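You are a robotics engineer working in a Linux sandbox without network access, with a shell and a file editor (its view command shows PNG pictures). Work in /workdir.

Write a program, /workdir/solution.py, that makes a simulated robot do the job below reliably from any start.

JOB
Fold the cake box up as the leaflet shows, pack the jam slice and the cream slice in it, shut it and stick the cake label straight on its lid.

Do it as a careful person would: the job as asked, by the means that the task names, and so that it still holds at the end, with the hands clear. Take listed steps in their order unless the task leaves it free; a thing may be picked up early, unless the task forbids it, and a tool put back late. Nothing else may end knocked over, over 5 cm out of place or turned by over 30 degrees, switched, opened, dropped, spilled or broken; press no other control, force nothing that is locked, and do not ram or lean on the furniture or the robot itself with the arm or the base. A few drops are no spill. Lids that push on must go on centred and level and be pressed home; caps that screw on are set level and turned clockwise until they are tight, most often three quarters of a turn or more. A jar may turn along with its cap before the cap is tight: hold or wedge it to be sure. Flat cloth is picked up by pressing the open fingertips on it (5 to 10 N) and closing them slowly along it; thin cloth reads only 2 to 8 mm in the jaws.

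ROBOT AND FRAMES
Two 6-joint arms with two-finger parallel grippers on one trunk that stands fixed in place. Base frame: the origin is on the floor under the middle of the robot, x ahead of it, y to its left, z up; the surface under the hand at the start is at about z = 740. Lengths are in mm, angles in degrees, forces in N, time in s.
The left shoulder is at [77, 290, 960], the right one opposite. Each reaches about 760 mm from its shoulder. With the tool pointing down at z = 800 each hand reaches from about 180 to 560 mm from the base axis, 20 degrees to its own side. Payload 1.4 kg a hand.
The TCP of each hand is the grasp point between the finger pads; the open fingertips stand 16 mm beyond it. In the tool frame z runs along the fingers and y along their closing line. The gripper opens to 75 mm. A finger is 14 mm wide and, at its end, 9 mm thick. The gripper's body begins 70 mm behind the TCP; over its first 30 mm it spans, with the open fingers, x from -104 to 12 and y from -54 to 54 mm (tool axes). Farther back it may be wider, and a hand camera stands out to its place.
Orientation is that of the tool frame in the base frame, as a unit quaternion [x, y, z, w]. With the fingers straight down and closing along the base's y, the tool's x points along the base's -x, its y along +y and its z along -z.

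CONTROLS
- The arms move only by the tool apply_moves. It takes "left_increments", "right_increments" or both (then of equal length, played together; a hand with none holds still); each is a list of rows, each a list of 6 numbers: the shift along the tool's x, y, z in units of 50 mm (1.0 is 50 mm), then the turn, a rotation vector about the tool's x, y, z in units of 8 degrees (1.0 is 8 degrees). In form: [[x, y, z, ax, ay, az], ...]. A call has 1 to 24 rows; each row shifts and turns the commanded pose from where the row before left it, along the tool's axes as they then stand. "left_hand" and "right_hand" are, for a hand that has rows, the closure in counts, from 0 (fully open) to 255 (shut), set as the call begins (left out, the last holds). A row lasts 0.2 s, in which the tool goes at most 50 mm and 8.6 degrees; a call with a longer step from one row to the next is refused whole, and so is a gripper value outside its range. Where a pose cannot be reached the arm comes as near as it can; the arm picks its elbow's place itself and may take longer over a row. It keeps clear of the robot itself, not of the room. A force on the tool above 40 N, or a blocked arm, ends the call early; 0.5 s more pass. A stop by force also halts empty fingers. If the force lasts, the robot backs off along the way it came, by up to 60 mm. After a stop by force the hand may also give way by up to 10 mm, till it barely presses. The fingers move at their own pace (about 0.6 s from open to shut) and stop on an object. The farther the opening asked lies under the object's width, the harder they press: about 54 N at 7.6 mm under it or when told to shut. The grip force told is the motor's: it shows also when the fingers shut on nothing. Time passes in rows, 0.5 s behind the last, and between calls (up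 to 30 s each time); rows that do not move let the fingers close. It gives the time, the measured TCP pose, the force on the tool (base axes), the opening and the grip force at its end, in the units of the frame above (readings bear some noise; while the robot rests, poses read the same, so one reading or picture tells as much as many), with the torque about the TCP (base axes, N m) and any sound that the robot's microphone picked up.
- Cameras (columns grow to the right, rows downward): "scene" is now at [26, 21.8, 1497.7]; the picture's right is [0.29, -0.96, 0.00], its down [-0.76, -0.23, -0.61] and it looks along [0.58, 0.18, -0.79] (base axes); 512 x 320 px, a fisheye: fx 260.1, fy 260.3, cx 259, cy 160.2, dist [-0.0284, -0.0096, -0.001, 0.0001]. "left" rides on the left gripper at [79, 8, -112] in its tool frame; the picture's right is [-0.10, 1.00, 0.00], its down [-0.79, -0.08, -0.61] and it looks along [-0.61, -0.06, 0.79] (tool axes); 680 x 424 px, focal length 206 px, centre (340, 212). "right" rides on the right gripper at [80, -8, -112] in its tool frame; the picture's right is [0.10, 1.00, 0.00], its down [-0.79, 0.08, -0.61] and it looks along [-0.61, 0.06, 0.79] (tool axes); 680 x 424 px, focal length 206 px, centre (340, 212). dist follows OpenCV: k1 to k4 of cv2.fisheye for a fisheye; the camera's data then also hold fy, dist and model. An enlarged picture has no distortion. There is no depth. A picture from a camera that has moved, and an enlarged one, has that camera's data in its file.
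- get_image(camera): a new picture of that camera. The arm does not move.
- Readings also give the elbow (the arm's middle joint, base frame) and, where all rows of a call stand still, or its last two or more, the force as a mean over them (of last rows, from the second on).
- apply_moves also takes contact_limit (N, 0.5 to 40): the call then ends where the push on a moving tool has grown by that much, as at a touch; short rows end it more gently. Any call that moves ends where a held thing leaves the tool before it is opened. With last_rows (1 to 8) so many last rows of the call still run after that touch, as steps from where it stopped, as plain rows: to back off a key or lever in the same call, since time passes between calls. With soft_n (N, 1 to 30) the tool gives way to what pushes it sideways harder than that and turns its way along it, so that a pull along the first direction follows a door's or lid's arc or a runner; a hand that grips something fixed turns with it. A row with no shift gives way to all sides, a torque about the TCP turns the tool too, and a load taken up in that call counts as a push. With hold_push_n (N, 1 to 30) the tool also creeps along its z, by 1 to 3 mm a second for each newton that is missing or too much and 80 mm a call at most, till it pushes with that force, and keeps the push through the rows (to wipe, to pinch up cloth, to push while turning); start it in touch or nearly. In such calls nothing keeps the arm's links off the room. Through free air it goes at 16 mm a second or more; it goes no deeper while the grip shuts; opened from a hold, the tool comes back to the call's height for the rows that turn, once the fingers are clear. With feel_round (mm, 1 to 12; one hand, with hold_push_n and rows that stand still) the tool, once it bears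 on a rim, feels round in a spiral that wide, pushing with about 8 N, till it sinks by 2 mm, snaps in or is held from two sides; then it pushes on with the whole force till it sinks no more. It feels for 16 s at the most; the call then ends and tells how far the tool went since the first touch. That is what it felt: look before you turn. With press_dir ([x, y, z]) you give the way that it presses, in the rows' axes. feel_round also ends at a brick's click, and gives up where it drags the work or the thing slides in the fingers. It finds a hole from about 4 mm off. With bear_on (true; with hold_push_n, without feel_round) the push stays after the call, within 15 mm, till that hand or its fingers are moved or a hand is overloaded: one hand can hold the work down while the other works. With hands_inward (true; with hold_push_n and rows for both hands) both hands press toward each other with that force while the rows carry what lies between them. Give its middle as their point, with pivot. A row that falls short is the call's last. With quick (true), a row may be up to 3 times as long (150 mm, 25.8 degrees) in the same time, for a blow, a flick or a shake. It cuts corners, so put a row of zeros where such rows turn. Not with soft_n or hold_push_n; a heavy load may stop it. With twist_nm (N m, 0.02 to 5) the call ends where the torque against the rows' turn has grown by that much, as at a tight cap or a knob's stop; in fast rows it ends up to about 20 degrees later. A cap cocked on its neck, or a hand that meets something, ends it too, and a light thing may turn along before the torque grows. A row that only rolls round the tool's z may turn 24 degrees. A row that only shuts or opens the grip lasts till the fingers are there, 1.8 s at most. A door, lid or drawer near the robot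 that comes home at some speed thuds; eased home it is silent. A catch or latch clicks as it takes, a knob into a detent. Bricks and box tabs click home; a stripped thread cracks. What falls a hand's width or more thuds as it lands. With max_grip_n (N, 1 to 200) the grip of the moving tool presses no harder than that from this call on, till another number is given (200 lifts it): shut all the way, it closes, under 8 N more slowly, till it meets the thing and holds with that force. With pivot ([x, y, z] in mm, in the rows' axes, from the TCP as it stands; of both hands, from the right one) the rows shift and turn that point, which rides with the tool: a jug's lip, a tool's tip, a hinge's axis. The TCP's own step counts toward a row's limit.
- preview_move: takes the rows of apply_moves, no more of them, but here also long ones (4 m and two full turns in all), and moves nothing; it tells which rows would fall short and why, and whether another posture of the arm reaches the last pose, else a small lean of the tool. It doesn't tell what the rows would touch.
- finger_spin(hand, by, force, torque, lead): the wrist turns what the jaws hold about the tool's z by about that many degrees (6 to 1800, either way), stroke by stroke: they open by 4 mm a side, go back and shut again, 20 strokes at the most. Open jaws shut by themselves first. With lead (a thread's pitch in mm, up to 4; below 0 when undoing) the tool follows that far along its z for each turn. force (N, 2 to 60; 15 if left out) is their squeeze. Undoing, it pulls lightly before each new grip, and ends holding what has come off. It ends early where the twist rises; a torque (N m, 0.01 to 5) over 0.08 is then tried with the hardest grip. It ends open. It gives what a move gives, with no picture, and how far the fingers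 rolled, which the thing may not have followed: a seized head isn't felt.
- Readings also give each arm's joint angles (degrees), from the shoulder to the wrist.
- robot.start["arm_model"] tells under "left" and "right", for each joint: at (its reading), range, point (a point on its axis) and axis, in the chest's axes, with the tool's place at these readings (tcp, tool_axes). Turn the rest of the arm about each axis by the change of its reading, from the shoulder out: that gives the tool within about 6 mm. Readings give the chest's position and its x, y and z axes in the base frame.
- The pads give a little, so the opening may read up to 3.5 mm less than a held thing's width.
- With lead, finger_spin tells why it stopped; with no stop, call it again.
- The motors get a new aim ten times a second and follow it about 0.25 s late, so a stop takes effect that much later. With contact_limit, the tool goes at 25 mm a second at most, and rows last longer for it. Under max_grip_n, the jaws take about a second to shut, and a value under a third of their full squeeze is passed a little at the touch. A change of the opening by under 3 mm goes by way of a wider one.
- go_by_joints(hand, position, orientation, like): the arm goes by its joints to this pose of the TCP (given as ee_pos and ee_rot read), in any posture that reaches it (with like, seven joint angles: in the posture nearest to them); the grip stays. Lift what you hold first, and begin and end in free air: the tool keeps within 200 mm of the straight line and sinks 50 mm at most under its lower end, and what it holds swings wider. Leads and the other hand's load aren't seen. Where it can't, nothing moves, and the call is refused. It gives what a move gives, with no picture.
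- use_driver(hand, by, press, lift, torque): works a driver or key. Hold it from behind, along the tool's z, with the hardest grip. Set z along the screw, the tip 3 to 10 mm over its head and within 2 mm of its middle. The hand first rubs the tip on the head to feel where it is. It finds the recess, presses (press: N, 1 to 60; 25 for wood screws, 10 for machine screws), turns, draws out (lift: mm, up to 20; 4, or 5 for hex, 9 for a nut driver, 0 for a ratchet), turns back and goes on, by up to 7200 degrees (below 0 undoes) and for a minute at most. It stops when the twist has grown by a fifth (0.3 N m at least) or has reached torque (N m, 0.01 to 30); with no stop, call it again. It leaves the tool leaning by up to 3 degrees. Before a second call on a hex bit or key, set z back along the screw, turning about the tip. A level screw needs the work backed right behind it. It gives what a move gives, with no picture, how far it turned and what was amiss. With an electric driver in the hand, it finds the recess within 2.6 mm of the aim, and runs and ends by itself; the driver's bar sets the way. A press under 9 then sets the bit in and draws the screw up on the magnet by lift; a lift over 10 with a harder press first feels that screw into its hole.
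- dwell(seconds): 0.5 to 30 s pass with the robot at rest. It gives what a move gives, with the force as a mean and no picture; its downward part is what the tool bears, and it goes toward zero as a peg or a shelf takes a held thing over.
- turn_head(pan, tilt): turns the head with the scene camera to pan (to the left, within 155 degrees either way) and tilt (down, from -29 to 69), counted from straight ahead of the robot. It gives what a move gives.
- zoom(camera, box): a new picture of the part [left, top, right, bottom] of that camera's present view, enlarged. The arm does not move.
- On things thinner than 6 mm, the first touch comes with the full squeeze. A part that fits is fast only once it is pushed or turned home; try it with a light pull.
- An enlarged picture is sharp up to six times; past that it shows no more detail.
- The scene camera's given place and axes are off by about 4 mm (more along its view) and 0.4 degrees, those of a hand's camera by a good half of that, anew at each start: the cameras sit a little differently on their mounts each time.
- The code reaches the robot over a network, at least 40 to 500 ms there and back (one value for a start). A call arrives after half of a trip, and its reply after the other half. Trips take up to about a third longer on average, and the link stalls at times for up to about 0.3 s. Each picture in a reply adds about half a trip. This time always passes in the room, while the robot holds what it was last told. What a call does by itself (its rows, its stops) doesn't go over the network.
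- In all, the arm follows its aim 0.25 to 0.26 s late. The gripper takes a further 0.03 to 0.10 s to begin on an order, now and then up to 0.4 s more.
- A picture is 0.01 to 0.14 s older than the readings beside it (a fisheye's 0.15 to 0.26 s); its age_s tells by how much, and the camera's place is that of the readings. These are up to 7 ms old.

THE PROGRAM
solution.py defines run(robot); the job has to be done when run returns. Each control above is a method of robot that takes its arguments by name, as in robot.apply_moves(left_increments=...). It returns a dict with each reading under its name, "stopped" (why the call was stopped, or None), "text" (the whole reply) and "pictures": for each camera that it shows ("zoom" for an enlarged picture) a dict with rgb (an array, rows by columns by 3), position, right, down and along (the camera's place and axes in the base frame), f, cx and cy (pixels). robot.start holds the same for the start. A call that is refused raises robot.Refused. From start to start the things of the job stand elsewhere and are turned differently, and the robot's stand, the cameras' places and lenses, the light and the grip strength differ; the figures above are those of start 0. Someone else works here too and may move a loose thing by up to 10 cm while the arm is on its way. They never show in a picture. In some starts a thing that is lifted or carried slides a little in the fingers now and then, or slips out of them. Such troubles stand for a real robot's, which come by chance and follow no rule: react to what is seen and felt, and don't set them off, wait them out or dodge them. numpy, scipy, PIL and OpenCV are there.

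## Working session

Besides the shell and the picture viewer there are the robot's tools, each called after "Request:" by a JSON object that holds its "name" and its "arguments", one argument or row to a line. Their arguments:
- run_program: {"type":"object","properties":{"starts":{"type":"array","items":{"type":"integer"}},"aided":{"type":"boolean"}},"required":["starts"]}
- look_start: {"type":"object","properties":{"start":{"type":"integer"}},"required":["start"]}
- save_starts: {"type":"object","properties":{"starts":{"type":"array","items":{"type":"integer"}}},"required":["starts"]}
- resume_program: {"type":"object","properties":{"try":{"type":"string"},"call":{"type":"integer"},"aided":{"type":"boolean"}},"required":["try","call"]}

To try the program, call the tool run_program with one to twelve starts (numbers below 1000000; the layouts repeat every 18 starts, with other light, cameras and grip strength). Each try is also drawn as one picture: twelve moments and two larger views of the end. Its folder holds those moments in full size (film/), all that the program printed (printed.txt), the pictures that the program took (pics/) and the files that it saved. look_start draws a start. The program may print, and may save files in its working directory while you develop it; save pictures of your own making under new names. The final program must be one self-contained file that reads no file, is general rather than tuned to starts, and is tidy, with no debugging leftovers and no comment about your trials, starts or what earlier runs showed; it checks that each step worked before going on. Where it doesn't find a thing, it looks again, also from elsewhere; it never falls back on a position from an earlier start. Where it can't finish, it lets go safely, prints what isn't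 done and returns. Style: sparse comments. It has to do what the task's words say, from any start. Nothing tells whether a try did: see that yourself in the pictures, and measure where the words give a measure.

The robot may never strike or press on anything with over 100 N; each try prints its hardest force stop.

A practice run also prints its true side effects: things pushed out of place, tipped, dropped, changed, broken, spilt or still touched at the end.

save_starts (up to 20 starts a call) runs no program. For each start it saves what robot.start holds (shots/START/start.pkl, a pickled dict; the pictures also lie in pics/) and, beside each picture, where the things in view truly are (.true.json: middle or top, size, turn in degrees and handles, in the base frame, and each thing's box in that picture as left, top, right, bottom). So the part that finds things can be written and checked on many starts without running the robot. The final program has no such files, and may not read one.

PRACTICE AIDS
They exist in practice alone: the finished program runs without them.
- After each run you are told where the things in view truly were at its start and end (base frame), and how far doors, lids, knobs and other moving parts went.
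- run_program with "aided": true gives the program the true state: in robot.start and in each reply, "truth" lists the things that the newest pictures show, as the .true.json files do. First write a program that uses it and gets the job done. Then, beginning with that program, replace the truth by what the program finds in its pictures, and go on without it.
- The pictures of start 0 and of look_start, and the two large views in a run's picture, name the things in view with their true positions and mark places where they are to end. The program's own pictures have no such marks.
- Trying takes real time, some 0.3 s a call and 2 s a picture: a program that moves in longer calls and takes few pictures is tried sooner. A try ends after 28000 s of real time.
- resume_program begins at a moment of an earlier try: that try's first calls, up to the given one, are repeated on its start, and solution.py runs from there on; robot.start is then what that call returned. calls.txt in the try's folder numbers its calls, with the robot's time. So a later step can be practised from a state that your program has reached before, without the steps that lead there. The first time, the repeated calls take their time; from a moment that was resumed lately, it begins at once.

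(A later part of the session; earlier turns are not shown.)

```bash
cd /workdir; cat dev/f0.py dev/f3.py dev/dbg.py
```

```text
"""Folds the cake box, packs both slices, shuts the box and labels its lid.

Box frame: the origin is the middle of the base, u runs along its length, v toward the lid.
Hinges (0 is flat): fw, bw front and back wall, l lid, tf tuck flap and, after r or l for the
side, fe, be front and back ear, lw lid wing, ow, wt, iw outer wall, wall top and inner wall.
"""
import re
from contextlib import suppress
import cv2
import numpy as np
from scipy.optimize import least_squares
from scipy.spatial.transform import Rotation
HANDS=('left','right'); SIDE={'right':1,'left':-1}; OTHER={'left':'right','right':'left'}; TABLE=740.; SLICES=('jam slice','cream slice'); LABEL='cake label'
X,Y,Z=np.eye(3); DOWN=np.diag([-1.,1,-1])
class Upset(Exception): """A step did not come off; it may be tried again."""
class Undone(Exception): """A step failed at every try."""
'# ---- geometry'
def V(*a): return np.array(a,float)
def norm(v): return float(np.sqrt(np.dot(v,v)))
def unit(v): return np.asarray(v,float)/norm(v)
def cross(a,b): return np.array([a[1]*b[2]-a[2]*b[1],a[2]*b[0]-a[0]*b[2],a[0]*b[1]-a[1]*b[0]])
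def expm(w): return cv2.Rodrigues(np.radians(np.asarray(w,float)))[0]
def logm(R): return np.degrees(Rotation.from_matrix(R).as_rotvec())
def rot(axis,deg): return expm(unit(axis)*deg)
def sind(a): return np.sin(np.radians(a))
def cosd(a): return np.cos(np.radians(a))
def heading(B): return float(np.degrees(np.arctan2(B[1,0],B[0,0])))
def turned(angle): return (angle+180)%360-180
def slant(level): return lambda a:level*cosd(a)+Z*sind(a)
def frame(z,x):
    z=unit(z); x=unit(x-z*np.dot(x,z)); return np.column_stack([x,cross(z,x),z])
def tip(P,R,spot=(0,0,16),F=None):
    """A way point that puts this spot of the fingers at P and pushes there with the force F."""
    return (P-R@V(*spot),R,F,spot)
'# ---- the arms'
JOINT_AT=V([60,300,919],[80,300,960],[80,300,1224],[325,300,1284],[364.5,300,1210],[325,300,1174.7])
JOINT_AXIS=V([0,0,-1],[0,1,0],[0,1,0],[0,1,0],[1,0,0],[0,0,1])
Q_REF=V(0,0,90,90,90,0); Q_MIN=V(-148,-88,2,-88,2,-118); Q_MAX=V(173,118,175,88,178,118); Q_MID=V(20,40,90,50,90,0); Q_HOME=V(0,45,85,50,90,0)
STIFFNESS=V(80,80,80,10,10,10); GAIN=1-V(7,0,2.5,7,3.5,0)/1000; PLAY=V(.16,0,0,.06,.04,.03)
def shoulder(h): return JOINT_AT[0]*(1,-SIDE[h],1)
def fk(h,q):
    """The tool's place and axes, the Jacobian, and the joints' places."""
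    m=V(1,-SIDE[h],1); pts=np.vstack([JOINT_AT,(281,300,1043.7)])*m; axes=JOINT_AXIS*m*m[1]; R=DOWN
    for j in range(6):
        Q=expm(axes[j]*(q[j]-Q_REF[j])); o=pts[j].copy()
        pts[j:]=(pts[j:]-o)@Q.T+o; axes[j:]=axes[j:]@Q.T; R=Q@R
    return pts[6],R,np.vstack([np.cross(axes,pts[6]-pts[:6]).T,axes.T]),pts[:6]
def ik(h,p,R):
    """Joint angles for a pose, whatever their stops, and by how far the arm is too short."""
    s=-SIDE[h]; upper,fore=264,252.24; w=p+R@V(-44,0,-166.3)-(60,s*300,960); swing=np.degrees(np.arctan2(-s*w[1],w[0])); M=expm(Z*s*swing)@R@DOWN
    pitch=np.arctan2(M[0,2],M[2,2]); x=np.hypot(w[0],w[1])-20+74*np.sin(pitch); z=w[2]+74*np.cos(pitch)
    bend=np.arccos(np.clip((x*x+z*z-upper**2-fore**2)/(2*upper*fore),-1,1)); lift=np.degrees(np.arctan2(x,z)-np.arctan2(fore*np.sin(bend),upper+fore*np.cos(bend))); elbow=np.degrees(bend)+13.761
    wrist=(np.degrees(pitch)-lift-elbow+180,90-s*np.degrees(np.arcsin(np.clip(M[1,2],-1,1))),s*np.degrees(np.arctan2(M[1,0],M[1,1])))
    return V(swing,lift,elbow,*wrist),max(np.hypot(x,z)-upper-fore,0)
def slack(h,p,R):
    q,short=ik(h,p,R)
    return min((q-Q_MIN).min(),(Q_MAX-q).min(),q[2]-30)-short
def arm_shift(h,error):
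    """The joints' zero errors turn the tool but hardly move it at Q_HOME; the shoulders sag a little."""
    Q=expm((-.41*SIDE[h],-.22,0)); o=shoulder(h)
    return o-Q@o+error[6:]+fk(h,Q_HOME)[0]-fk(h,Q_HOME+error[:6])[0],Q
def true_pose(h,q,error):
    t,Q=arm_shift(h,error); p,R=fk(h,Q_MID+(q-Q_MID)*GAIN+error[:6])[:2]
    return t+Q@p,Q@R
def on_deck(p,R):
    """Whether the hand's camera would meet the robot's body."""
    camera=p+R@V(79,0,-112)
    return camera[0]<194 and camera[2]<894
def closure(gap): return int(round(np.clip(255*(1-gap/75),0,255)))
def rows_of(poses): return [[*map(float,R0.T@(p-p0)/50),*map(float,logm(R0.T@R)/8)] for (p0,R0),(p,R) in zip(poses,poses[1:])]
class Bot:
    """The robot, moved in true poses, and what is known of the things before it."""
    def __init__(self,robot):
        self.robot=robot; self.last=robot.start; self.clicks=0; self.cmd={h:self.read(h) for h in HANDS}; self.aim=dict(self.cmd)
        self.error={h:np.zeros(9) for h in HANDS}; self.mount={h:np.zeros(6) for h in HANDS}; self.eye=(np.zeros(3),np.eye(3))
        self.prior={n:(0,1.5) for n in HINGES}; self.A=dict.fromkeys(HINGES,0); self.things={}; self.exits={}; self.seen=False
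        self.O=self.B=self.table=self.pink=self.head=self.sight=None
    def call(self,name,**kw):
        reply=getattr(self.robot,name)(**kw); text=reply['text']; self.clicks+='click' in text
        if 'left_ee_pos' in reply: self.last=reply
        if 'commanded pose is now the measured' in text: self.cmd={h:self.read(h) for h in HANDS}
        elif 'out of reach' in text: self.cmd.update({h:self.read(h) for h in HANDS if h+'_increments' in kw})
        dev_call(self,name,kw,reply)
        return reply
    def read(self,h): return V(*self.last[h+'_ee_pos']),Rotation.from_quat(self.last[h+'_ee_rot']).as_matrix()
    def gap(self,h): return self.last[h+'_finger_gap']
    def joints(self,h):
        q=ik(h,*self.read(h))[0]
        return q-PLAY*np.tanh((ik(h,*self.cmd[h])[0]-q)/.3)
    def pose(self,h): return true_pose(h,self.joints(h),self.error[h])
    def at(self,h):
        p,R=self.pose(h); return p+R@V(*self.aim[h][3])
    def command(self,h,p,R,F,spot):
        """What to ask for so that the tool truly gets to p, R and pushes there with the force F."""
        t,Q=arm_shift(h,self.error[h]); q=ik(h,Q.T@(p-t),Q.T@R)[0]; q=Q_MID+(q-self.error[h][:6]-Q_MID)/GAIN
        if F is not None: q=q+np.degrees(fk(h,q)[2].T@np.r_[F,cross(R@V(*spot),F)]/1000/STIFFNESS)
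        return fk(h,q)[:2]
    def within_reach(self,h,p,R,F=None,spot=(0,0,16)):
        """Leans the tool toward the shoulder where the wrist would meet its stop."""
        point=p+R@V(*spot); axis=cross((point-shoulder(h))*(1,1,0),Z)
        for lean in range(0,26,2):
            w=tip(point,rot(axis,lean)@R,spot,F); q=ik(h,*w[:2])[0]
            if q[3]-self.error[h][3]<83 and q[2]>28: break
        else: return p,R,F,spot
        for _ in range(6):
            if on_deck(*w[:2]): w=tip(point,rot(Y,2)@w[1],spot,F)
        dev_lean(self,h,lean)
        return w
    def path(self,left=(),right=(),turn=8.5,hold=0,raw=False,tries=2,**kw):
        """Way points for each hand; a bare number among them sets the length of the rows from there on."""
        ways={}; pace={}; step=48; self.seen=False
        for h,way in zip(HANDS,(left,right)):
            for w in way:
                if np.isscalar(w): pace[len(ways.get(h,()))]=w
                else: ways.setdefault(h,[]).append(w if raw else self.within_reach(h,*w))
        if not raw:
            dev_plan(self,ways,kw)
            self.aim.update({h:way[-1] for h,way in ways.items()}); ways={h:[self.command(h,*w) for w in way] for h,way in ways.items()}
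        poses={h:[self.cmd[h]] for h in ways}
        for k in range(max(map(len,ways.values()))):
            step=pace.get(k,step); legs={h:(*poses[h][-1],*way[min(k,len(way)-1)]) for h,way in ways.items()}
            n=int(max(max(norm(p-p0)/step,norm(logm(R0.T@R))/turn) for p0,R0,p,R in legs.values()))+1
            for h,(p0,R0,p,R) in legs.items(): poses[h]+=[(p0+(p-p0)*i/n,R0@expm(logm(R0.T@R)*i/n)) for i in range(1,n+1)]
        poses={h:t+t[-1:]*hold for h,t in poses.items()}; count=max(map(len,poses.values()))-1
        for i in range(0,count,24):
            part={h:t[i:i+25] for h,t in poses.items()}; self.cmd.update({h:t[-1] for h,t in part.items()}); before=dict(self.cmd)
            reply=self.call('apply_moves',**{h+'_increments':rows_of(t) for h,t in part.items()},**kw)
            if reply['stopped'] and tries>0:
                '# a stop resets the commands of both hands'
                row=re.search(r'row (\d+)',reply['text']); done=min(i+(int(row[1]) if row else 0),count)
                rest={h:[12,*poses[h][done:]] if h in poses else [before[h]] for h in HANDS}
                return self.path(**rest,raw=True,tries=tries-(.25 if 'left the tool' in reply['text'] else 1),**kw)
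            if reply['stopped'] or 'out of reach' in reply['text']: raise Upset('a move was cut short')
    def go(self,h,*way,gap=None,**kw):
        if gap is not None: kw[h+'_hand']=closure(gap)
        self.path(**{h:way},**kw)
    def move(self,hold=0,raw=False,**points): self.path(**{h:[w] for h,w in points.items()},hold=hold,raw=raw)
    def nudge(self,h,shift,step,**kw): self.go(h,step,(self.cmd[h][0]+shift,self.cmd[h][1]),raw=True,**kw)
    def grip(self,h,gap,force=200,rows=1):
        before=dict(self.cmd); kw={h+'_hand':closure(gap),'max_grip_n':force}
        if self.call('apply_moves',**{h+'_increments':[[0.]*6]*rows},**kw)['stopped']: self.path(**{g:[before[g]] for g in HANDS},raw=True,hold=2,**kw)
    def settle(self,h,n=1):
        """Makes up for what friction and weight leave between the tool and its aim."""
        for _ in range(n):
            p,R=self.pose(h); shift=self.aim[h][0]-p; turn=logm(self.aim[h][1]@R.T)
            if max(norm(shift),norm(turn))>.7: self.move(**{h:(self.cmd[h][0]+shift,expm(turn)@self.cmd[h][1])},raw=True)
    def rest(self,R,**places):
        away={h:(p,R) for h,p in places.items() if norm(self.aim[h][0]-p)>40}
        if away: self.move(**away,hold=1)
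    def aside(self,*hands): self.rest(DOWN,**{h:V(300,-SIDE[h]*285,925) for h in hands})
    def stow(self,*hands): self.rest(rot(Y,-12)@DOWN,**{h:V(270,320,1020) if h=='left' else V(230,-420,1020) for h in hands})
    def expect(self,**hinges):
        """Each hinge's likely angle, and how far it may be off."""
        self.prior.update(hinges); self.seen=False
    def scene(self,P=None,half=66):
        """The head camera's picture, enlarged round the point P if one is given."""
        if P is None: c=self.head=self.call('get_image',camera='scene')['pictures']['scene']
        else:
            u,v=np.clip(project(self.head,P),half,V(*self.head['rgb'].shape[1::-1])-half).astype(int).tolist()
            c=self.call('zoom',camera='scene',box=[u-half,v-half,u+half,v+half])['pictures']['zoom']
        p,R=camera_pose(c)
        return with_pose(c,p+self.eye[0],self.eye[1]@R)
    def hand_view(self,h):
        """A hand camera's picture, and that camera's place and axes on the tool."""
        c=self.call('get_image',camera=h)['pictures'][h]; tp,tR=self.read(h); a,A=self.pose(h); p,R=camera_pose(c); at,axes=tR.T@(p-tp),tR.T@R; m=self.mount[h]
        return with_pose(c,a+A@(at+axes@m[:3]),A@axes@expm(m[3:])),at,axes
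'# ---- the job'
def back_off(b):
    """Lets go with both hands, the working one first, and moves them aside."""
    for h in sorted(HANDS,key=lambda h:h in b.exits):
        with suppress(Upset,b.robot.Refused):
            p,R=b.pose(h)
            if h in b.exits: release(b,h)
            elif p[2]<TABLE+150: b.go(h,(p,R)); b.grip(h,b.gap(h)+22); b.go(h,20,(p-R[:,2]*40,R),(p-R[:,2]*40+Z*40,R))
    for h in HANDS:
        with suppress(Upset,b.robot.Refused): b.aside(h)
def attempt(b,step,*args):
    for _ in range(3):
        before=dict(b.prior); note('==',step.__name__,*[a for a in args if np.isscalar(a)])
        try: return step(b,*args)
        except(Upset,b.robot.Refused) as upset: trouble=str(upset); dev_upset(b,step,upset)
        '# the hinges now stand somewhere between where they were and where they should be'
        for hinge,(mean,spread) in b.prior.items(): b.prior[hinge]=((2*mean+before[hinge][0])/3,max(spread,abs(mean-before[hinge][0])/3.5))
        back_off(b)
    raise Undone(trouble)
def fold_box(b):
    attempt(b,calibrate)
    for name in(LABEL,*SLICES): attempt(b,locate,name)
    stops=stages(b); first=first_hand(b); second=OTHER[first]; moves=[(first,SIDE[first])]
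    if b.B[0,1]<0:
        '# the lid points at the robot: each hand turns the blank half of the way'
        stops.insert(0,(np.maximum(stops[1][0],(380,-np.inf,0)),0)); second='left'; moves=[('left',1),('right',1)]
    room=free_room(b,stops,(first,second)); note(stops,first)
    for name in sorted(SLICES,key=lambda n:b.things[n][0][0]): attempt(b,make_room,name,*room)
    attempt(b,side_flap,first,-18 if b.O[0]>345 else 18)
    for move,stop in zip(moves,stops): attempt(b,slide_box,*move,stop)
    attempt(b,side_flap,second,18)
    for h in('right','left'): attempt(b,lid_wing,h)
    attempt(b,slide_box,'right',1,stops[-2])
    for step in(start_front,tuck_flap,back_wall,front_wall): attempt(b,step)
    attempt(b,slide_box,'right',1,stops[-1])
    for h in('right','left'): attempt(b,ear,h,'b'); attempt(b,ear,h,'f'); attempt(b,side_wall,h)
    attempt(b,wing_in,'left'); back_off(b)
def pack_slices(b):
    for name,u in zip(SLICES,(33,-31)): attempt(b,pack,name,u)
def shut_box(b): attempt(b,wing_in,'right'); attempt(b,shut_lid)
def label_box(b): attempt(b,lay_label); attempt(b,press_label)
def run(robot):
    b=Bot(robot); parts={'folding the box':fold_box,'packing the slices':pack_slices,'shutting the box':shut_box,'sticking the label on':label_box}
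    try:
        for name in list(parts): parts[name](b); del parts[name]
    except Undone as trouble: print(f'Not done: {", ".join(parts)} ({trouble})')
    back_off(b)
import sys,pickle,time,contextlib,traceback
np.set_printoptions(precision=1,suppress=True,linewidth=200)
note=print
STD=('clock','left_','right_','chest','head pan','left joints','right joints')
class D:
    n=0; hist=[]; marks=[]; ang={}; names=(); reply={}; d=None; upsets=[]; t0=time.time()
def truth(): return {t['name'].replace('cake box ',''):t for t in D.reply.get('truth',[])}
def world(P): O0,Q,Ot=D.d; return O0+Q@(V(*P)-Ot)
def dev_call(b,name,kw,r):
    D.n+=1; D.reply=r; ex=[l[:200] for l in r['text'].split('\n') if l and not l.startswith(STD+('stops so far',)) and l!='taken' and 'times; it has' not in l]
    if ex: print(f'  [{D.n}]',ex)
    D.ang.update({''.join(w[0] for w in n.split()):t['now'] for n,t in truth().items() if 'now' in t})
    if 'cake box' in truth(): D.box=truth()['cake box']
    D.hist.append((D.n,name,kw,dict(b.cmd),{k:v for k,v in r.items() if k!='pictures'},{k:{a:x for a,x in v.items() if a!='rgb'} for k,v in r.get('pictures',{}).items()}))
def dev_lean(b,h,lean): pass
def dev_plan(b,ways,kw): pass
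def touch(b,*a,**k): pass
def tell(b,*names): D.names=names
def mark(b,tag): D.marks.append((D.n,tag,dict(b.prior),b.O,b.B))
def dev_frame(b):
    t=getattr(D,'box',None)
    if t: D.d=(b.O,b.B@rot(Z,-t['yaw']),V(*t['centre'][:2],740)); print('CAL',D.n,b.O-D.d[2],round(heading(D.d[1]),2))
def dev_look(b,best):
    q,O,B,A,_=best; mark(b,sys._getframe(2).f_code.co_name); t=truth().get('cake box'); D.marks[-1]+=(q,O,B,dict(A))
    if t and D.d: Bt=D.d[1]@rot(Z,t['yaw']); print(D.n,f'LOOK q{q:.2f}',(Bt.T@(O-world((*t['centre'][:2],740))))[:2],round(logm(Bt.T@B)[2],1),f"tilt{t['tilt']}" if t.get('tilt') else '',*[f'{h}{D.ang.get(h,0):.0f}{A[h]-D.ang.get(h,0):+.0f}' for h in HINGES if abs(A[h]-D.ang.get(h,0))>3.5])
    else: print(D.n,f'LOOK q{q:.2f}',O[:2],round(heading(B),1),*[f'{h}{A[h]:.0f}' for h in HINGES if abs(A[h])>5])
def dev_stray(b,n): mark(b,'stray'); print(D.n,'STRAY',n)
def dev_found(b,name,score,P,yaw):
    t=truth().get(name); mark(b,'found '+name)
    print(D.n,'FOUND',name,round(score,2),P,round(yaw),*(((P-world(t['centre']))[:2],round((yaw-t['yaw']-heading(D.d[1])+90)%180-90,1)) if t and D.d else()))
def dev_upset(b,step,e): D.upsets.append(f'{step.__name__}@{D.n}: {e}'); print(D.n,'UPSET',step.__name__,e)
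def peek(b,h):
    if PEEK: b.call('get_image',camera=h); mark(b,'peek '+h+' '+sys._getframe(1).f_code.co_name)
def glance(b): b.scene(b.O+b.B@V(0,55,20)); mark(b,'glance')
def load(b,h):
    q=ik(h,*b.read(h))[0]; qc=ik(h,*b.cmd[h])[0]; p,R,J,_=fk(h,q); return np.linalg.solve(J.T,STIFFNESS*np.radians(qc-q)*1000)[:3]
def st(b,t,h):
    c=truth().get('cake box',{}); T={''.join(w[0] for w in n.split()) for n,x in truth().items() if 'now' in x}
    print(D.n,int(b.last['clock']),t,*[f'{n}={D.ang[n]:.0f}'+'?'*(n not in T) for n in D.names if n in D.ang],'|',*[int(x) for x in c.get('centre',())[:2]],c.get('yaw',''),c.get('tilt') or '',np.round((b.at(h)-b.O)@b.B).astype(int),np.round(b.B.T@load(b,h)).astype(int))
job=run; BOTS=[]; bot_init=Bot.__init__
def keep(s,r): bot_init(s,r); BOTS.append(s)
Bot.__init__=keep
def run(robot):
    err=''
    with open('log.txt','w',buffering=1) as f,contextlib.redirect_stdout(f):
        try: job(robot)
        except Exception as e: err=repr(e)[:100]+' '+' '.join(f'{t.name}:{t.lineno}' for t in traceback.extract_tb(e.__traceback__)[1:7]); print(traceback.format_exc())
    b=BOTS[0]; pickle.dump(D.hist,open('hist.pkl','wb')); pickle.dump((D.marks,b.error,dict(eye=b.eye,d=D.d,pink=b.pink,mount=b.mount,table=b.table,things=b.things)),open('marks.pkl','wb'))
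    print(D.n,int(b.last['clock']),err,*D.upsets,*[l for l in open('log.txt') if l.startswith('Not done')],sep='; ')
```

```bash
cd /workdir; for s in 0 7 11 12 1 2; do echo "=== $s"; awk '/== shut_lid/{f=1} /== lay_label/{f=0} f' runs/087_start$s/log.txt | cut -c1-190 | sed 's/  */ /g; s/\[ /[/g; s/\.0 / /g' | head -34; done
```

```text
=== 0
== shut_lid
422 LOOK q0.94 [-0.6 0.3] -0.8 lwt89+4 liw90-4
425 STRAY 0
431 717 held fw=88 bw=86 | 356 -31 -88 [-38 -43 31] [-1 1 -4]
434 LOOK q0.96 [-1.4 0.3] -0.3 rlw97+12 llw94+5 liw90-4
438 726 [-0. 7.] fw=88 bw=86 l=-65 tf=44 llw=94 rlw=97 | 356 -31 -88 [38 162 127] [0 -1 2]
442 730 [3. 0.] fw=88 bw=86 l=-66 tf=54 llw=94 rlw=97 | 356 -31 -88 [38 145 130] [-3 5 0]
446 734 [8. 8.] fw=88 bw=86 l=-48 tf=61 llw=94 rlw=97 | 356 -31 -88 [39 113 156] [-4 6 3]
448 737 [4. 9.] fw=88 bw=86 l=-36 tf=78 llw=94 rlw=97 | 356 -31 -88 [39 78 162] [3 -7 -1]
452 741 [12. 7.] fw=88 bw=86 l=-20 tf=88 llw=94 rlw=97 | 355 -31 -88 [36 55 152] [-2 5 1]
456 745 [5. 10.] fw=88 bw=86 l=-11 tf=103 llw=94 rlw=97 | 355 -31 -88 [37 38 142] [-3 5 3]
459 748 [7. 3.] fw=88 bw=86 l=-4 tf=106 llw=94 rlw=97 | 355 -31 -88 [36 35 137] [-4 10 0]
463 752 [14. 6.] fw=88 bw=86 l=3 tf=110 llw=94 rlw=97 | 355 -31 -88 [36 27 134] [-1 3 -1]
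472 763 [1. 13.] fw=87 bw=86 l=14 tf=114 llw=94 rlw=97 | 356 -30 -88 [39 13 127] [0 -3 0]
476 766 [2. 6.] fw=87 bw=86 l=30 tf=108 llw=94 rlw=97 | 356 -30 -88 [39 -5 117] [-3 5 0]
477 768 [2. 6.] fw=87 bw=86 l=47 tf=98 llw=94 rlw=97 | 364 -32 -84 [41 -14 102] [2 -4 -1]
478 769 [2. 5.] fw=87 bw=86 l=58 tf=92 llw=94 rlw=97 | 365 -32 -84 [41 -22 89] [-1 0 0]
480 771 [1. 3.] fw=87 bw=86 l=66 tf=89 llw=94 rlw=97 | 367 -30 -84 [40 -26 76] [2 -1 -1]
483 774 [-7. -3.] fw=87 bw=86 l=74 tf=76 llw=94 rlw=97 | 371 -28 -84 [38 -29 66] [0 -1 -1]
488 778 [5. 5.] fw=87 bw=86 l=77 tf=68 llw=94 rlw=97 | 368 -29 -85 [39 -4 75] [-1 2 0]
492 782 [-1. 5.] fw=87 bw=86 l=80 tf=68 llw=94 rlw=97 | 363 -31 -88 [40 -7 69] [0 -1 1]
494 784 [-0. 2.] fw=87 bw=86 l=85 tf=58 llw=94 rlw=97 | 361 -31 -89 [40 -9 63] [-1 1 -2]
498 787 [2. -6.] fw=87 bw=86 l=93 tf=4 llw=94 rlw=97 | 361 -31 -89 [40 -10 54] [-2 2 -8]
499 789 home fw=87 bw=86 l=94 tf=-7 llw=94 rlw=97 | 361 -31 -89 [41 -10 53] [-2 2 -11]
500 792 shut fw=87 bw=86 l=48 tf=20 llw=94 rlw=97 | 361 -31 -89 [39 -7 119] [1 -2 2]
502 LOOK q0.93 [-0.6 0.5] -0.6 l46+20 tf20+78 rlw97-13 llw94-6 lwt90+4
502 UPSET shut_lid hinge l stands at 66 degrees
== shut_lid
505 STRAY 1910
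505 UPSET shut_lid the box has been moved
== shut_lid
512 LOOK q0.89 [-0.2 0.5] -0.2 l46-12 tf22+59 rlw97-11 llw94-6 lwt90+5
515 STRAY 2180
515 UPSET shut_lid the box has been moved
=== 7
== shut_lid
419 LOOK q0.94 [-0.8 -0.7] 0.5 tf46-6 riw88-4 liw89-4
422 STRAY 0
428 705 held fw=90 bw=84 | 358 -20 -89 1 [-40 -40 31] [0 -1 -5]
429 LOOK q0.91 [-1.8 -1.1] -0.3 tilt1 fw90-20 tf46-5 rlw98+12 riw88-4 llw92+6
434 713 [2. 6.] fw=90 bw=84 l=-67 tf=46 llw=92 rlw=98 | 358 -20 -89 1 [36 169 122] [-3 5 3]
435 715 [2. 6.] fw=90 bw=84 l=-67 tf=54 llw=92 rlw=98 | 358 -20 -89 1 [40 154 120] [-1 0 1]
439 719 [9. 7.] fw=90 bw=84 l=-46 tf=52 llw=92 rlw=98 | 358 -20 -89 1 [38 122 154] [-2 4 1]
442 722 [6. 12.] fw=90 bw=84 l=-27 tf=69 llw=92 rlw=98 | 358 -20 -89 [39 79 162] [6 -9 -2]
446 726 [13. 7.] fw=89 bw=84 l=-11 tf=83 llw=92 rlw=98 | 358 -20 -89 [36 57 150] [-1 4 0]
450 730 [7. 7.] fw=89 bw=84 l=-3 tf=100 llw=92 rlw=98 | 358 -20 -89 [36 42 142] [3 -4 -2]
454 733 [13. 1.] fw=89 bw=84 l=5 tf=110 llw=92 rlw=98 | 358 -20 -89 [36 37 137] [-1 4 -3]
458 737 [19. 3.] fw=89 bw=84 l=10 tf=118 llw=92 rlw=98 | 358 -20 -89 [36 30 133] [-6 13 1]
467 747 [5. 16.] fw=86 bw=84 l=9 tf=121 llw=92 rlw=98 | 353 -20 -91 [38 16 127] [2 -4 1]
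470 750 [2. 9.] fw=86 bw=84 l=26 tf=122 llw=92 rlw=98 | 353 -20 -91 [39 -2 116] [2 -3 -1]
473 753 [6. 8.] fw=86 bw=84 l=40 tf=122 llw=92 rlw=98 | 354 -19 -91 [40 -14 103] [-2 4 1]
476 755 [0. 6.] fw=86 bw=84 l=54 tf=121 llw=92 rlw=98 | 360 -21 -90 [40 -19 87] [2 -3 0]
478 757 [-0. 3.] fw=86 bw=84 l=63 tf=120 llw=92 rlw=98 | 360 -21 -90 [40 -24 75] [3 -3 -1]
481 760 [-5. -2.] fw=86 bw=84 l=72 tf=116 llw=92 rlw=98 | 362 -20 -90 [39 -26 66] [0 -1 -2]
486 764 [8. 7.] fw=86 bw=84 l=80 tf=92 llw=92 rlw=98 | 361 -20 -90 [39 -4 72] [-2 3 1]
490 767 [-0. 3.] fw=86 bw=84 l=80 tf=92 llw=92 rlw=98 | 359 -20 -91 [37 -4 70] [1 -1 0]
492 769 [2. 5.] fw=86 bw=84 l=89 tf=88 llw=92 rlw=98 | 356 -20 -92 [38 -7 61] [0 2 0]
493 770 [3. 4.] fw=86 bw=84 l=97 tf=82 llw=92 rlw=98 | 356 -20 -92 [37 -8 54] [-1 2 -2]
494 772 home fw=86 bw=85 l=98 tf=81 llw=92? rlw=98 | 356 -21 -92 [38 -8 52] [-1 2 -4]
495 774 shut fw=86 bw=85 l=78 tf=93 llw=92 rlw=98 | 356 -21 -92 [37 -10 119] [-2 3 3]
497 LOOK q0.96 [-0.5 -0.3] 0.2 tf93-22 rlw98-8 riw88-4
497 UPSET shut_lid hinge l stands at 79 degrees
== shut_lid
500 STRAY 708
500 UPSET shut_lid the box has been moved
== shut_lid
505 LOOK q0.95 [-0.5 -0.4] -0.2 l84-4 tf91-19 rlw98-8 riw88-4 llw92-8 lwt91+4
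508 STRAY 507
508 UPSET shut_lid the box has been moved
=== 11
== shut_lid
416 LOOK q0.88 [0. 0.2] 0.4 rlw100+4 riw90-5
419 STRAY 0
425 765 held fw=89 bw=84 | 354 -14 -89 [-43 -44 29] [0 -1 -5]
426 LOOK q0.78 [0. -0.] 0.2 riw90-5 llw84+12
430 773 [1. 7.] fw=89 bw=84 l=-66 tf=45 llw=84? rlw=100 | 354 -14 -89 [36 165 124] [5 -7 0]
431 774 [2. 6.] fw=89 bw=84 l=-66 tf=52 llw=84? rlw=100 | 354 -14 -89 [37 149 126] [7 -12 -2]
435 779 [9. 7.] fw=89 bw=84 l=-48 tf=56 llw=84 rlw=100 | 353 -14 -89 [37 117 155] [-1 3 1]
437 782 [6. 11.] fw=89 bw=84 l=-36 tf=79 llw=84 rlw=100 | 353 -14 -89 [36 79 161] [5 -7 -1]
441 787 [11. 8.] fw=89 bw=84 l=-21 tf=90 llw=84 rlw=100 | 353 -14 -89 [34 58 151] [0 2 0]
445 791 [5. 10.] fw=89 bw=84 l=-11 tf=104 llw=84 rlw=100 | 353 -14 -89 [34 39 141] [4 -5 -1]
449 795 [7. 4.] fw=89 bw=84 l=-4 tf=111 llw=84 rlw=100 | 353 -14 -89 [35 36 137] [2 -1 -3]
453 799 [14. 8.] fw=89 bw=84 l=-0 tf=113 llw=84 rlw=100 | 353 -14 -89 [35 31 135] [-3 7 1]
460 808 [9. 6.] fw=87 bw=84 l=15 tf=115 llw=84 rlw=100 | 353 -14 -89 [35 12 126] [6 -9 -5]
464 812 [1. 13.] fw=87 bw=84 l=36 tf=111 llw=85 rlw=100 | 363 -16 -87 [36 -1 112] [3 -4 1]
468 817 [5. 3.] fw=87 bw=84 l=49 tf=92 llw=87 rlw=100 | 366 -16 -87 [38 -15 103] [2 0 -3]
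472 821 [-1. 7.] fw=87 bw=84 l=63 tf=80 llw=88 rlw=100 | 372 -18 -86 [40 -21 87] [4 -5 1]
474 823 [-0. 5.] fw=87 bw=84 l=70 tf=78 llw=88 rlw=100 | 372 -18 -86 [40 -25 75] [2 -1 2]
477 826 [-4. -1.] fw=87 bw=84 l=76 tf=74 llw=88 rlw=100 | 373 -18 -86 [40 -28 67] [-1 0 -2]
482 831 [7. 7.] fw=87 bw=85 l=80 tf=65 llw=88 rlw=100 | 371 -18 -87 [41 -4 74] [-5 4 1]
486 835 [1. 7.] fw=87 bw=85 l=82 tf=65 llw=88 rlw=100 | 368 -20 -88 [41 -6 70] [0 -1 2]
490 839 [4. 2.] fw=87 bw=86 l=88 tf=48 llw=89 rlw=100 | 366 -20 -89 [41 -9 62] [-3 4 -2]
494 843 [9. -4.] fw=87 bw=85 l=95 tf=-9 llw=89? rlw=100 | 366 -20 -89 [41 -9 53] [-2 5 -7]
495 845 home fw=87 bw=85 l=95 tf=-10 llw=89? rlw=100 | 366 -20 -89 [41 -9 53] [-1 4 -10]
496 847 shut fw=87 bw=85 l=52 tf=16 llw=89 rlw=100 | 365 -20 -89 [37 -7 118] [-1 2 3]
498 LOOK q0.95 [-0.3 0.6] -0.4 fw87-18 l52+15 tf16+78 rlw100-16 riw90-5 liw84+4
498 UPSET shut_lid hinge l stands at 67 degrees
== shut_lid
501 STRAY 0
507 865 held fw=86 bw=82 | 362 -34 -90 [-35 -37 33] [-1 -2 -3]
510 LOOK q0.95 [0.3 0.5] -0.5 bw82+4 l17-6 tf87+6 rlw100-7 rwt89+4 riw91-6 lwt88+5 liw91-5
515 876 [-1. -14.] fw=86 bw=82 l=28 tf=115 llw=89 rlw=100 | 362 -34 -90 [39 0 136] [-3 5 -9]
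519 880 [10. -10.] fw=85 bw=81 l=53 tf=115 llw=89 rlw=100 | 372 -30 -89 [36 -16 116] [-3 7 -9]
523 886 [8. 10.] fw=85 bw=81 l=18 tf=76 llw=89 rlw=100 | 372 -30 -89 [36 29 155] [-1 2 3]
=== 12
== shut_lid
412 LOOK q0.94 [0.1 -0.4] 0.5 llw98-6
415 STRAY 0
421 671 held fw=88 bw=85 | 354 -21 -92 [-43 -44 27] [0 -1 -3]
422 LOOK q0.92 [0.3 -0.4] 0.2 rlw99+11 riw88-4 llw98+5
425 677 [1. 9.] fw=88 bw=85 l=-66 tf=45 llw=98 rlw=99 | 354 -21 -92 [40 162 125] [1 -1 3]
426 678 [2. 9.] fw=88 bw=85 l=-67 tf=53 llw=98 rlw=99 | 354 -21 -92 [40 147 128] [4 -8 0]
430 682 [8. 9.] fw=88 bw=85 l=-49 tf=58 llw=98 rlw=99 | 354 -21 -92 [39 115 156] [-1 1 1]
434 687 [8. 14.] fw=88 bw=85 l=-36 tf=80 llw=98 rlw=99 | 354 -21 -92 [39 77 162] [2 -3 1]
437 690 [12. 9.] fw=88 bw=85 l=-21 tf=88 llw=98 rlw=99 | 354 -21 -92 [37 57 152] [2 -1 -1]
441 693 [6. 12.] fw=88 bw=85 l=-12 tf=104 llw=98 rlw=99 | 354 -21 -92 [37 38 142] [4 -5 0]
444 696 [6. 4.] fw=88 bw=85 l=-5 tf=108 llw=98 rlw=99 | 354 -21 -92 [37 36 138] [3 -3 -4]
447 698 [16. 8.] fw=88 bw=85 l=1 tf=112 llw=98 rlw=99 | 354 -21 -92 [38 29 134] [2 -1 -2]
456 708 [5. 16.] fw=87 bw=85 l=14 tf=119 llw=98 rlw=98 | 355 -22 -92 [40 12 125] [-1 0 2]
460 712 [1. 9.] fw=87 bw=85 l=29 tf=113 llw=98 rlw=98 | 355 -22 -92 [41 -3 117] [3 -5 -2]
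464 716 [6. 7.] fw=87 bw=85 l=43 tf=110 llw=98 rlw=98 | 358 -22 -92 [42 -13 103] [0 1 -1]
467 719 [1. 8.] fw=87 bw=85 l=58 tf=99 llw=98 rlw=98 | 365 -24 -89 [43 -21 87] [1 -4 1]
470 721 [2. 4.] fw=87 bw=85 l=66 tf=93 llw=98 rlw=98 | 365 -24 -89 [44 -25 76] [0 0 -1]
474 725 [-24. -21.] fw=87 bw=85 l=66 tf=93 llw=98 rlw=98 | 372 -20 -91 [36 -22 72] [0 -2 -10]
479 729 [9. 11.] fw=87 bw=92 l=75 tf=63 llw=98 rlw=98 | 369 -23 -92 [44 -7 71] [-1 1 3]
482 732 [2. 5.] fw=87 bw=92 l=73 tf=63 llw=98 rlw=98 | 368 -23 -93 [42 -6 71] [2 -3 0]
484 734 [4. 7.] fw=87 bw=92 l=82 tf=62 llw=98 rlw=98 | 366 -23 -94 [42 -8 61] [-1 3 1]
488 738 [4. -5.] fw=87 bw=92 l=86 tf=39 llw=98 rlw=98 | 366 -23 -94 [43 -8 56] [-1 1 -8]
489 739 home fw=87 bw=92 l=87 tf=24 llw=98 rlw=98 | 366 -23 -94 [42 -9 54] [-2 2 -12]
490 742 shut fw=87 bw=92 l=40 tf=48 llw=98 rlw=98 | 360 -23 -97 [43 -8 118] [-2 0 3]
492 LOOK q0.96 [0.5 -0.7] -0.3 l40+33 tf48+34 rlw98-10 llw98-10
492 UPSET shut_lid hinge l stands at 73 degrees
== shut_lid
495 STRAY 2658
495 UPSET shut_lid the box has been moved
== shut_lid
502 LOOK q0.96 [0.3 0.2] 0 l39+33 tf50+31 rlw98-10 llw100-10
505 STRAY 1781
505 UPSET shut_lid the box has been moved
=== 1
== shut_lid
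397 LOOK q0.96 [-1.5 1.2] -0.9 tf44-4 rlw98+12 riw89-4 llw97-6 lwt89+5
400 STRAY 0
406 650 held fw=90 bw=85 | 387 -24 -87 2 [-39 -37 33] [0 -2 -4]
407 LOOK q0.93 [-1.1 0.7] -0.8 tilt2 fw90-22 l-66+5 tf44-5 rlw98+13 riw89-4 llw97+5 lwt89+4
411 657 [2. 8.] fw=90 bw=85 l=-64 tf=45 llw=97 rlw=98 | 387 -24 -87 2 [40 162 130] [1 -2 1]
415 661 [6. 6.] fw=90 bw=85 l=-63 tf=51 llw=97 rlw=98 | 387 -24 -87 2 [41 147 131] [-5 7 2]
419 665 [10. 10.] fw=90 bw=85 l=-44 tf=50 llw=97 rlw=98 | 387 -24 -87 2 [41 116 158] [-1 1 1]
421 668 [7. 12.] fw=90 bw=85 l=-29 tf=66 llw=97 rlw=98 | 386 -24 -87 2 [40 78 163] [5 -10 -3]
425 671 [14. 8.] fw=88 bw=85 l=-10 tf=74 llw=97 rlw=98 | 386 -24 -87 [38 57 152] [3 -3 -3]
428 674 [9. 8.] fw=88 bw=85 l=-2 tf=98 llw=97 rlw=98 | 386 -24 -87 [38 40 142] [8 -15 -7]
432 678 [12. 0.] fw=88 bw=85 l=6 tf=106 llw=97 rlw=98 | 386 -24 -87 [38 36 137] [2 -2 -5]
435 680 [24. 4.] fw=88 bw=84 l=11 tf=112 llw=97 rlw=98 | 386 -24 -87 [38 30 134] [-6 14 2]
444 690 [6. 19.] fw=86 bw=84 l=7 tf=128 llw=97 rlw=98 | 386 -25 -88 4 [41 15 126] [10 -21 -4]
448 694 [2. 9.] fw=86 bw=84 l=21 tf=121 llw=97 rlw=98 | 379 -25 -89 [41 -2 118] [4 -8 -3]
452 697 [10. 6.] fw=86 bw=84 l=38 tf=123 llw=97 rlw=98 | 381 -24 -89 [40 -14 102] [0 2 -2]
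455 700 [0. 6.] fw=86 bw=84 l=52 tf=123 llw=97 rlw=98 | 387 -25 -89 [41 -19 88] [3 -5 0]
458 702 [2. 2.] fw=86 bw=84 l=61 tf=121 llw=97 rlw=98 | 387 -26 -89 [40 -25 76] [4 -2 -3]
462 706 [-5. -3.] fw=86 bw=84 l=71 tf=116 llw=97 rlw=98 | 391 -24 -89 [38 -27 65] [1 -1 -3]
467 709 [11. 7.] fw=86 bw=85 l=77 tf=93 llw=97 rlw=98 | 389 -24 -89 [41 -5 74] [-1 3 -1]
471 713 [3. 6.] fw=86 bw=85 l=78 tf=92 llw=97 rlw=98 | 385 -26 -92 [40 -6 70] [1 -2 1]
475 716 [10. 6.] fw=86 bw=85 l=87 tf=89 llw=97 rlw=98 | 382 -25 -93 [40 -8 61] [-2 6 0]
476 717 [11. 6.] fw=86 bw=85 l=95 tf=83 llw=97 rlw=98 | 382 -26 -93 [41 -8 54] [-1 2 -2]
477 719 home fw=86 bw=85 l=98 tf=81 llw=97 rlw=98 | 382 -26 -93 [41 -9 51] [-1 3 -4]
478 721 shut fw=86 bw=85 l=77 tf=93 llw=97 rlw=98 | 382 -26 -93 [39 -9 119] [1 -2 1]
480 LOOK q0.94 [-0.7 1.5] -0.6 tf93-26 rlw98-8 riw89-4 llw97-7
480 UPSET shut_lid hinge l stands at 78 degrees
== shut_lid
483 STRAY 1080
483 UPSET shut_lid the box has been moved
== shut_lid
488 LOOK q0.94 [-0.2 1.4] -0.3 l85-51 tf90-28 rlw98-14 riw89-4 llw97-17 lwt89+5
491 STRAY 0
497 749 held fw=88 bw=88 | 404 -73 -93 2 [-27 -22 50] [0 -3 -8]
=== 2
== shut_lid
403 LOOK q0.85 [-0.7 0.3] 0.1 tf46-5 riw90-7
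406 STRAY 0
412 693 held fw=89 bw=84 | 353 -16 -89 [-40 -43 30] [0 1 -4]
413 LOOK q0.85 [-0.2 0. ] 0.4 tf46-5 riw90-7 llw96+4
417 701 [2. 7.] fw=89 bw=84 l=-66 tf=46 llw=96 rlw=100 | 353 -16 -89 [37 165 125] [1 -1 2]
421 705 [6. 3.] fw=89 bw=84 l=-66 tf=52 llw=96 rlw=100 | 353 -16 -89 [37 149 126] [-4 7 1]
425 709 [8. 10.] fw=89 bw=84 l=-48 tf=58 llw=96 rlw=100 | 353 -16 -89 [39 117 155] [2 -3 0]
427 712 [6. 10.] fw=89 bw=84 l=-33 tf=78 llw=96 rlw=100 | 353 -16 -89 [38 78 163] [5 -7 -2]
431 716 [12. 7.] fw=89 bw=84 l=-19 tf=89 llw=96 rlw=100 | 353 -16 -89 [36 57 151] [2 0 -2]
435 720 [5. 10.] fw=89 bw=84 l=-11 tf=105 llw=96 rlw=100 | 353 -16 -89 [36 40 141] [4 -5 -1]
438 722 [7. 4.] fw=89 bw=84 l=-3 tf=109 llw=96 rlw=100 | 353 -16 -89 [36 37 137] [7 -9 -6]
441 725 [15. 7.] fw=89 bw=84 l=3 tf=112 llw=96 rlw=100 | 353 -16 -89 [36 29 134] [1 0 -2]
448 734 [9. 6.] fw=87 bw=84 l=14 tf=115 llw=96 rlw=100 | 353 -16 -89 [36 15 127] [6 -8 -5]
452 738 [6. 8.] fw=87 bw=84 l=33 tf=115 llw=96 rlw=100 | 354 -17 -89 1 [37 -2 114] [1 -1 -1]
456 742 [-0. 9.] fw=87 bw=84 l=45 tf=111 llw=96 rlw=100 | 358 -18 -88 [39 -13 102] [4 -7 0]
460 746 [5. 4.] fw=87 bw=84 l=59 tf=102 llw=96 rlw=100 | 361 -17 -87 [39 -22 87] [1 0 -2]
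463 749 [0. 5.] fw=87 bw=84 l=69 tf=94 llw=96 rlw=100 | 367 -18 -87 [40 -23 74] [1 -2 1]
467 752 [-8. -4.] fw=87 bw=84 l=75 tf=94 llw=96 rlw=100 | 366 -17 -87 [38 -27 66] [0 -1 -3]
472 757 [9. 8.] fw=87 bw=84 l=84 tf=91 llw=96 rlw=100 | 362 -19 -89 [42 -5 73] [-3 4 1]
475 760 [6. 6.] fw=87 bw=84 l=84 tf=91 llw=96 rlw=100 | 362 -19 -89 [41 -4 72] [1 -2 -1]
476 761 [6. 5.] fw=87 bw=84 l=88 tf=89 llw=96 rlw=100 | 362 -19 -89 [41 -6 63] [1 1 -1]
477 762 [5. 5.] fw=87 bw=84 l=97 tf=82 llw=96 rlw=100 | 362 -19 -89 [41 -7 53] [-1 3 -2]
478 763 home fw=87 bw=84 l=98 tf=80 llw=96 rlw=100 | 362 -19 -89 [41 -6 51] [1 -1 -4]
479 766 shut fw=87 bw=84 l=98 tf=80 llw=96? rlw=100 | 362 -19 -89 [40 -8 118] [1 -2 2]
481 LOOK q0.93 [-1.9 -0.3] -0.2 fw87-18 tf80+22 rlw100-12 rwt89+4 riw90-5 llw96-8 lwt91+4
```

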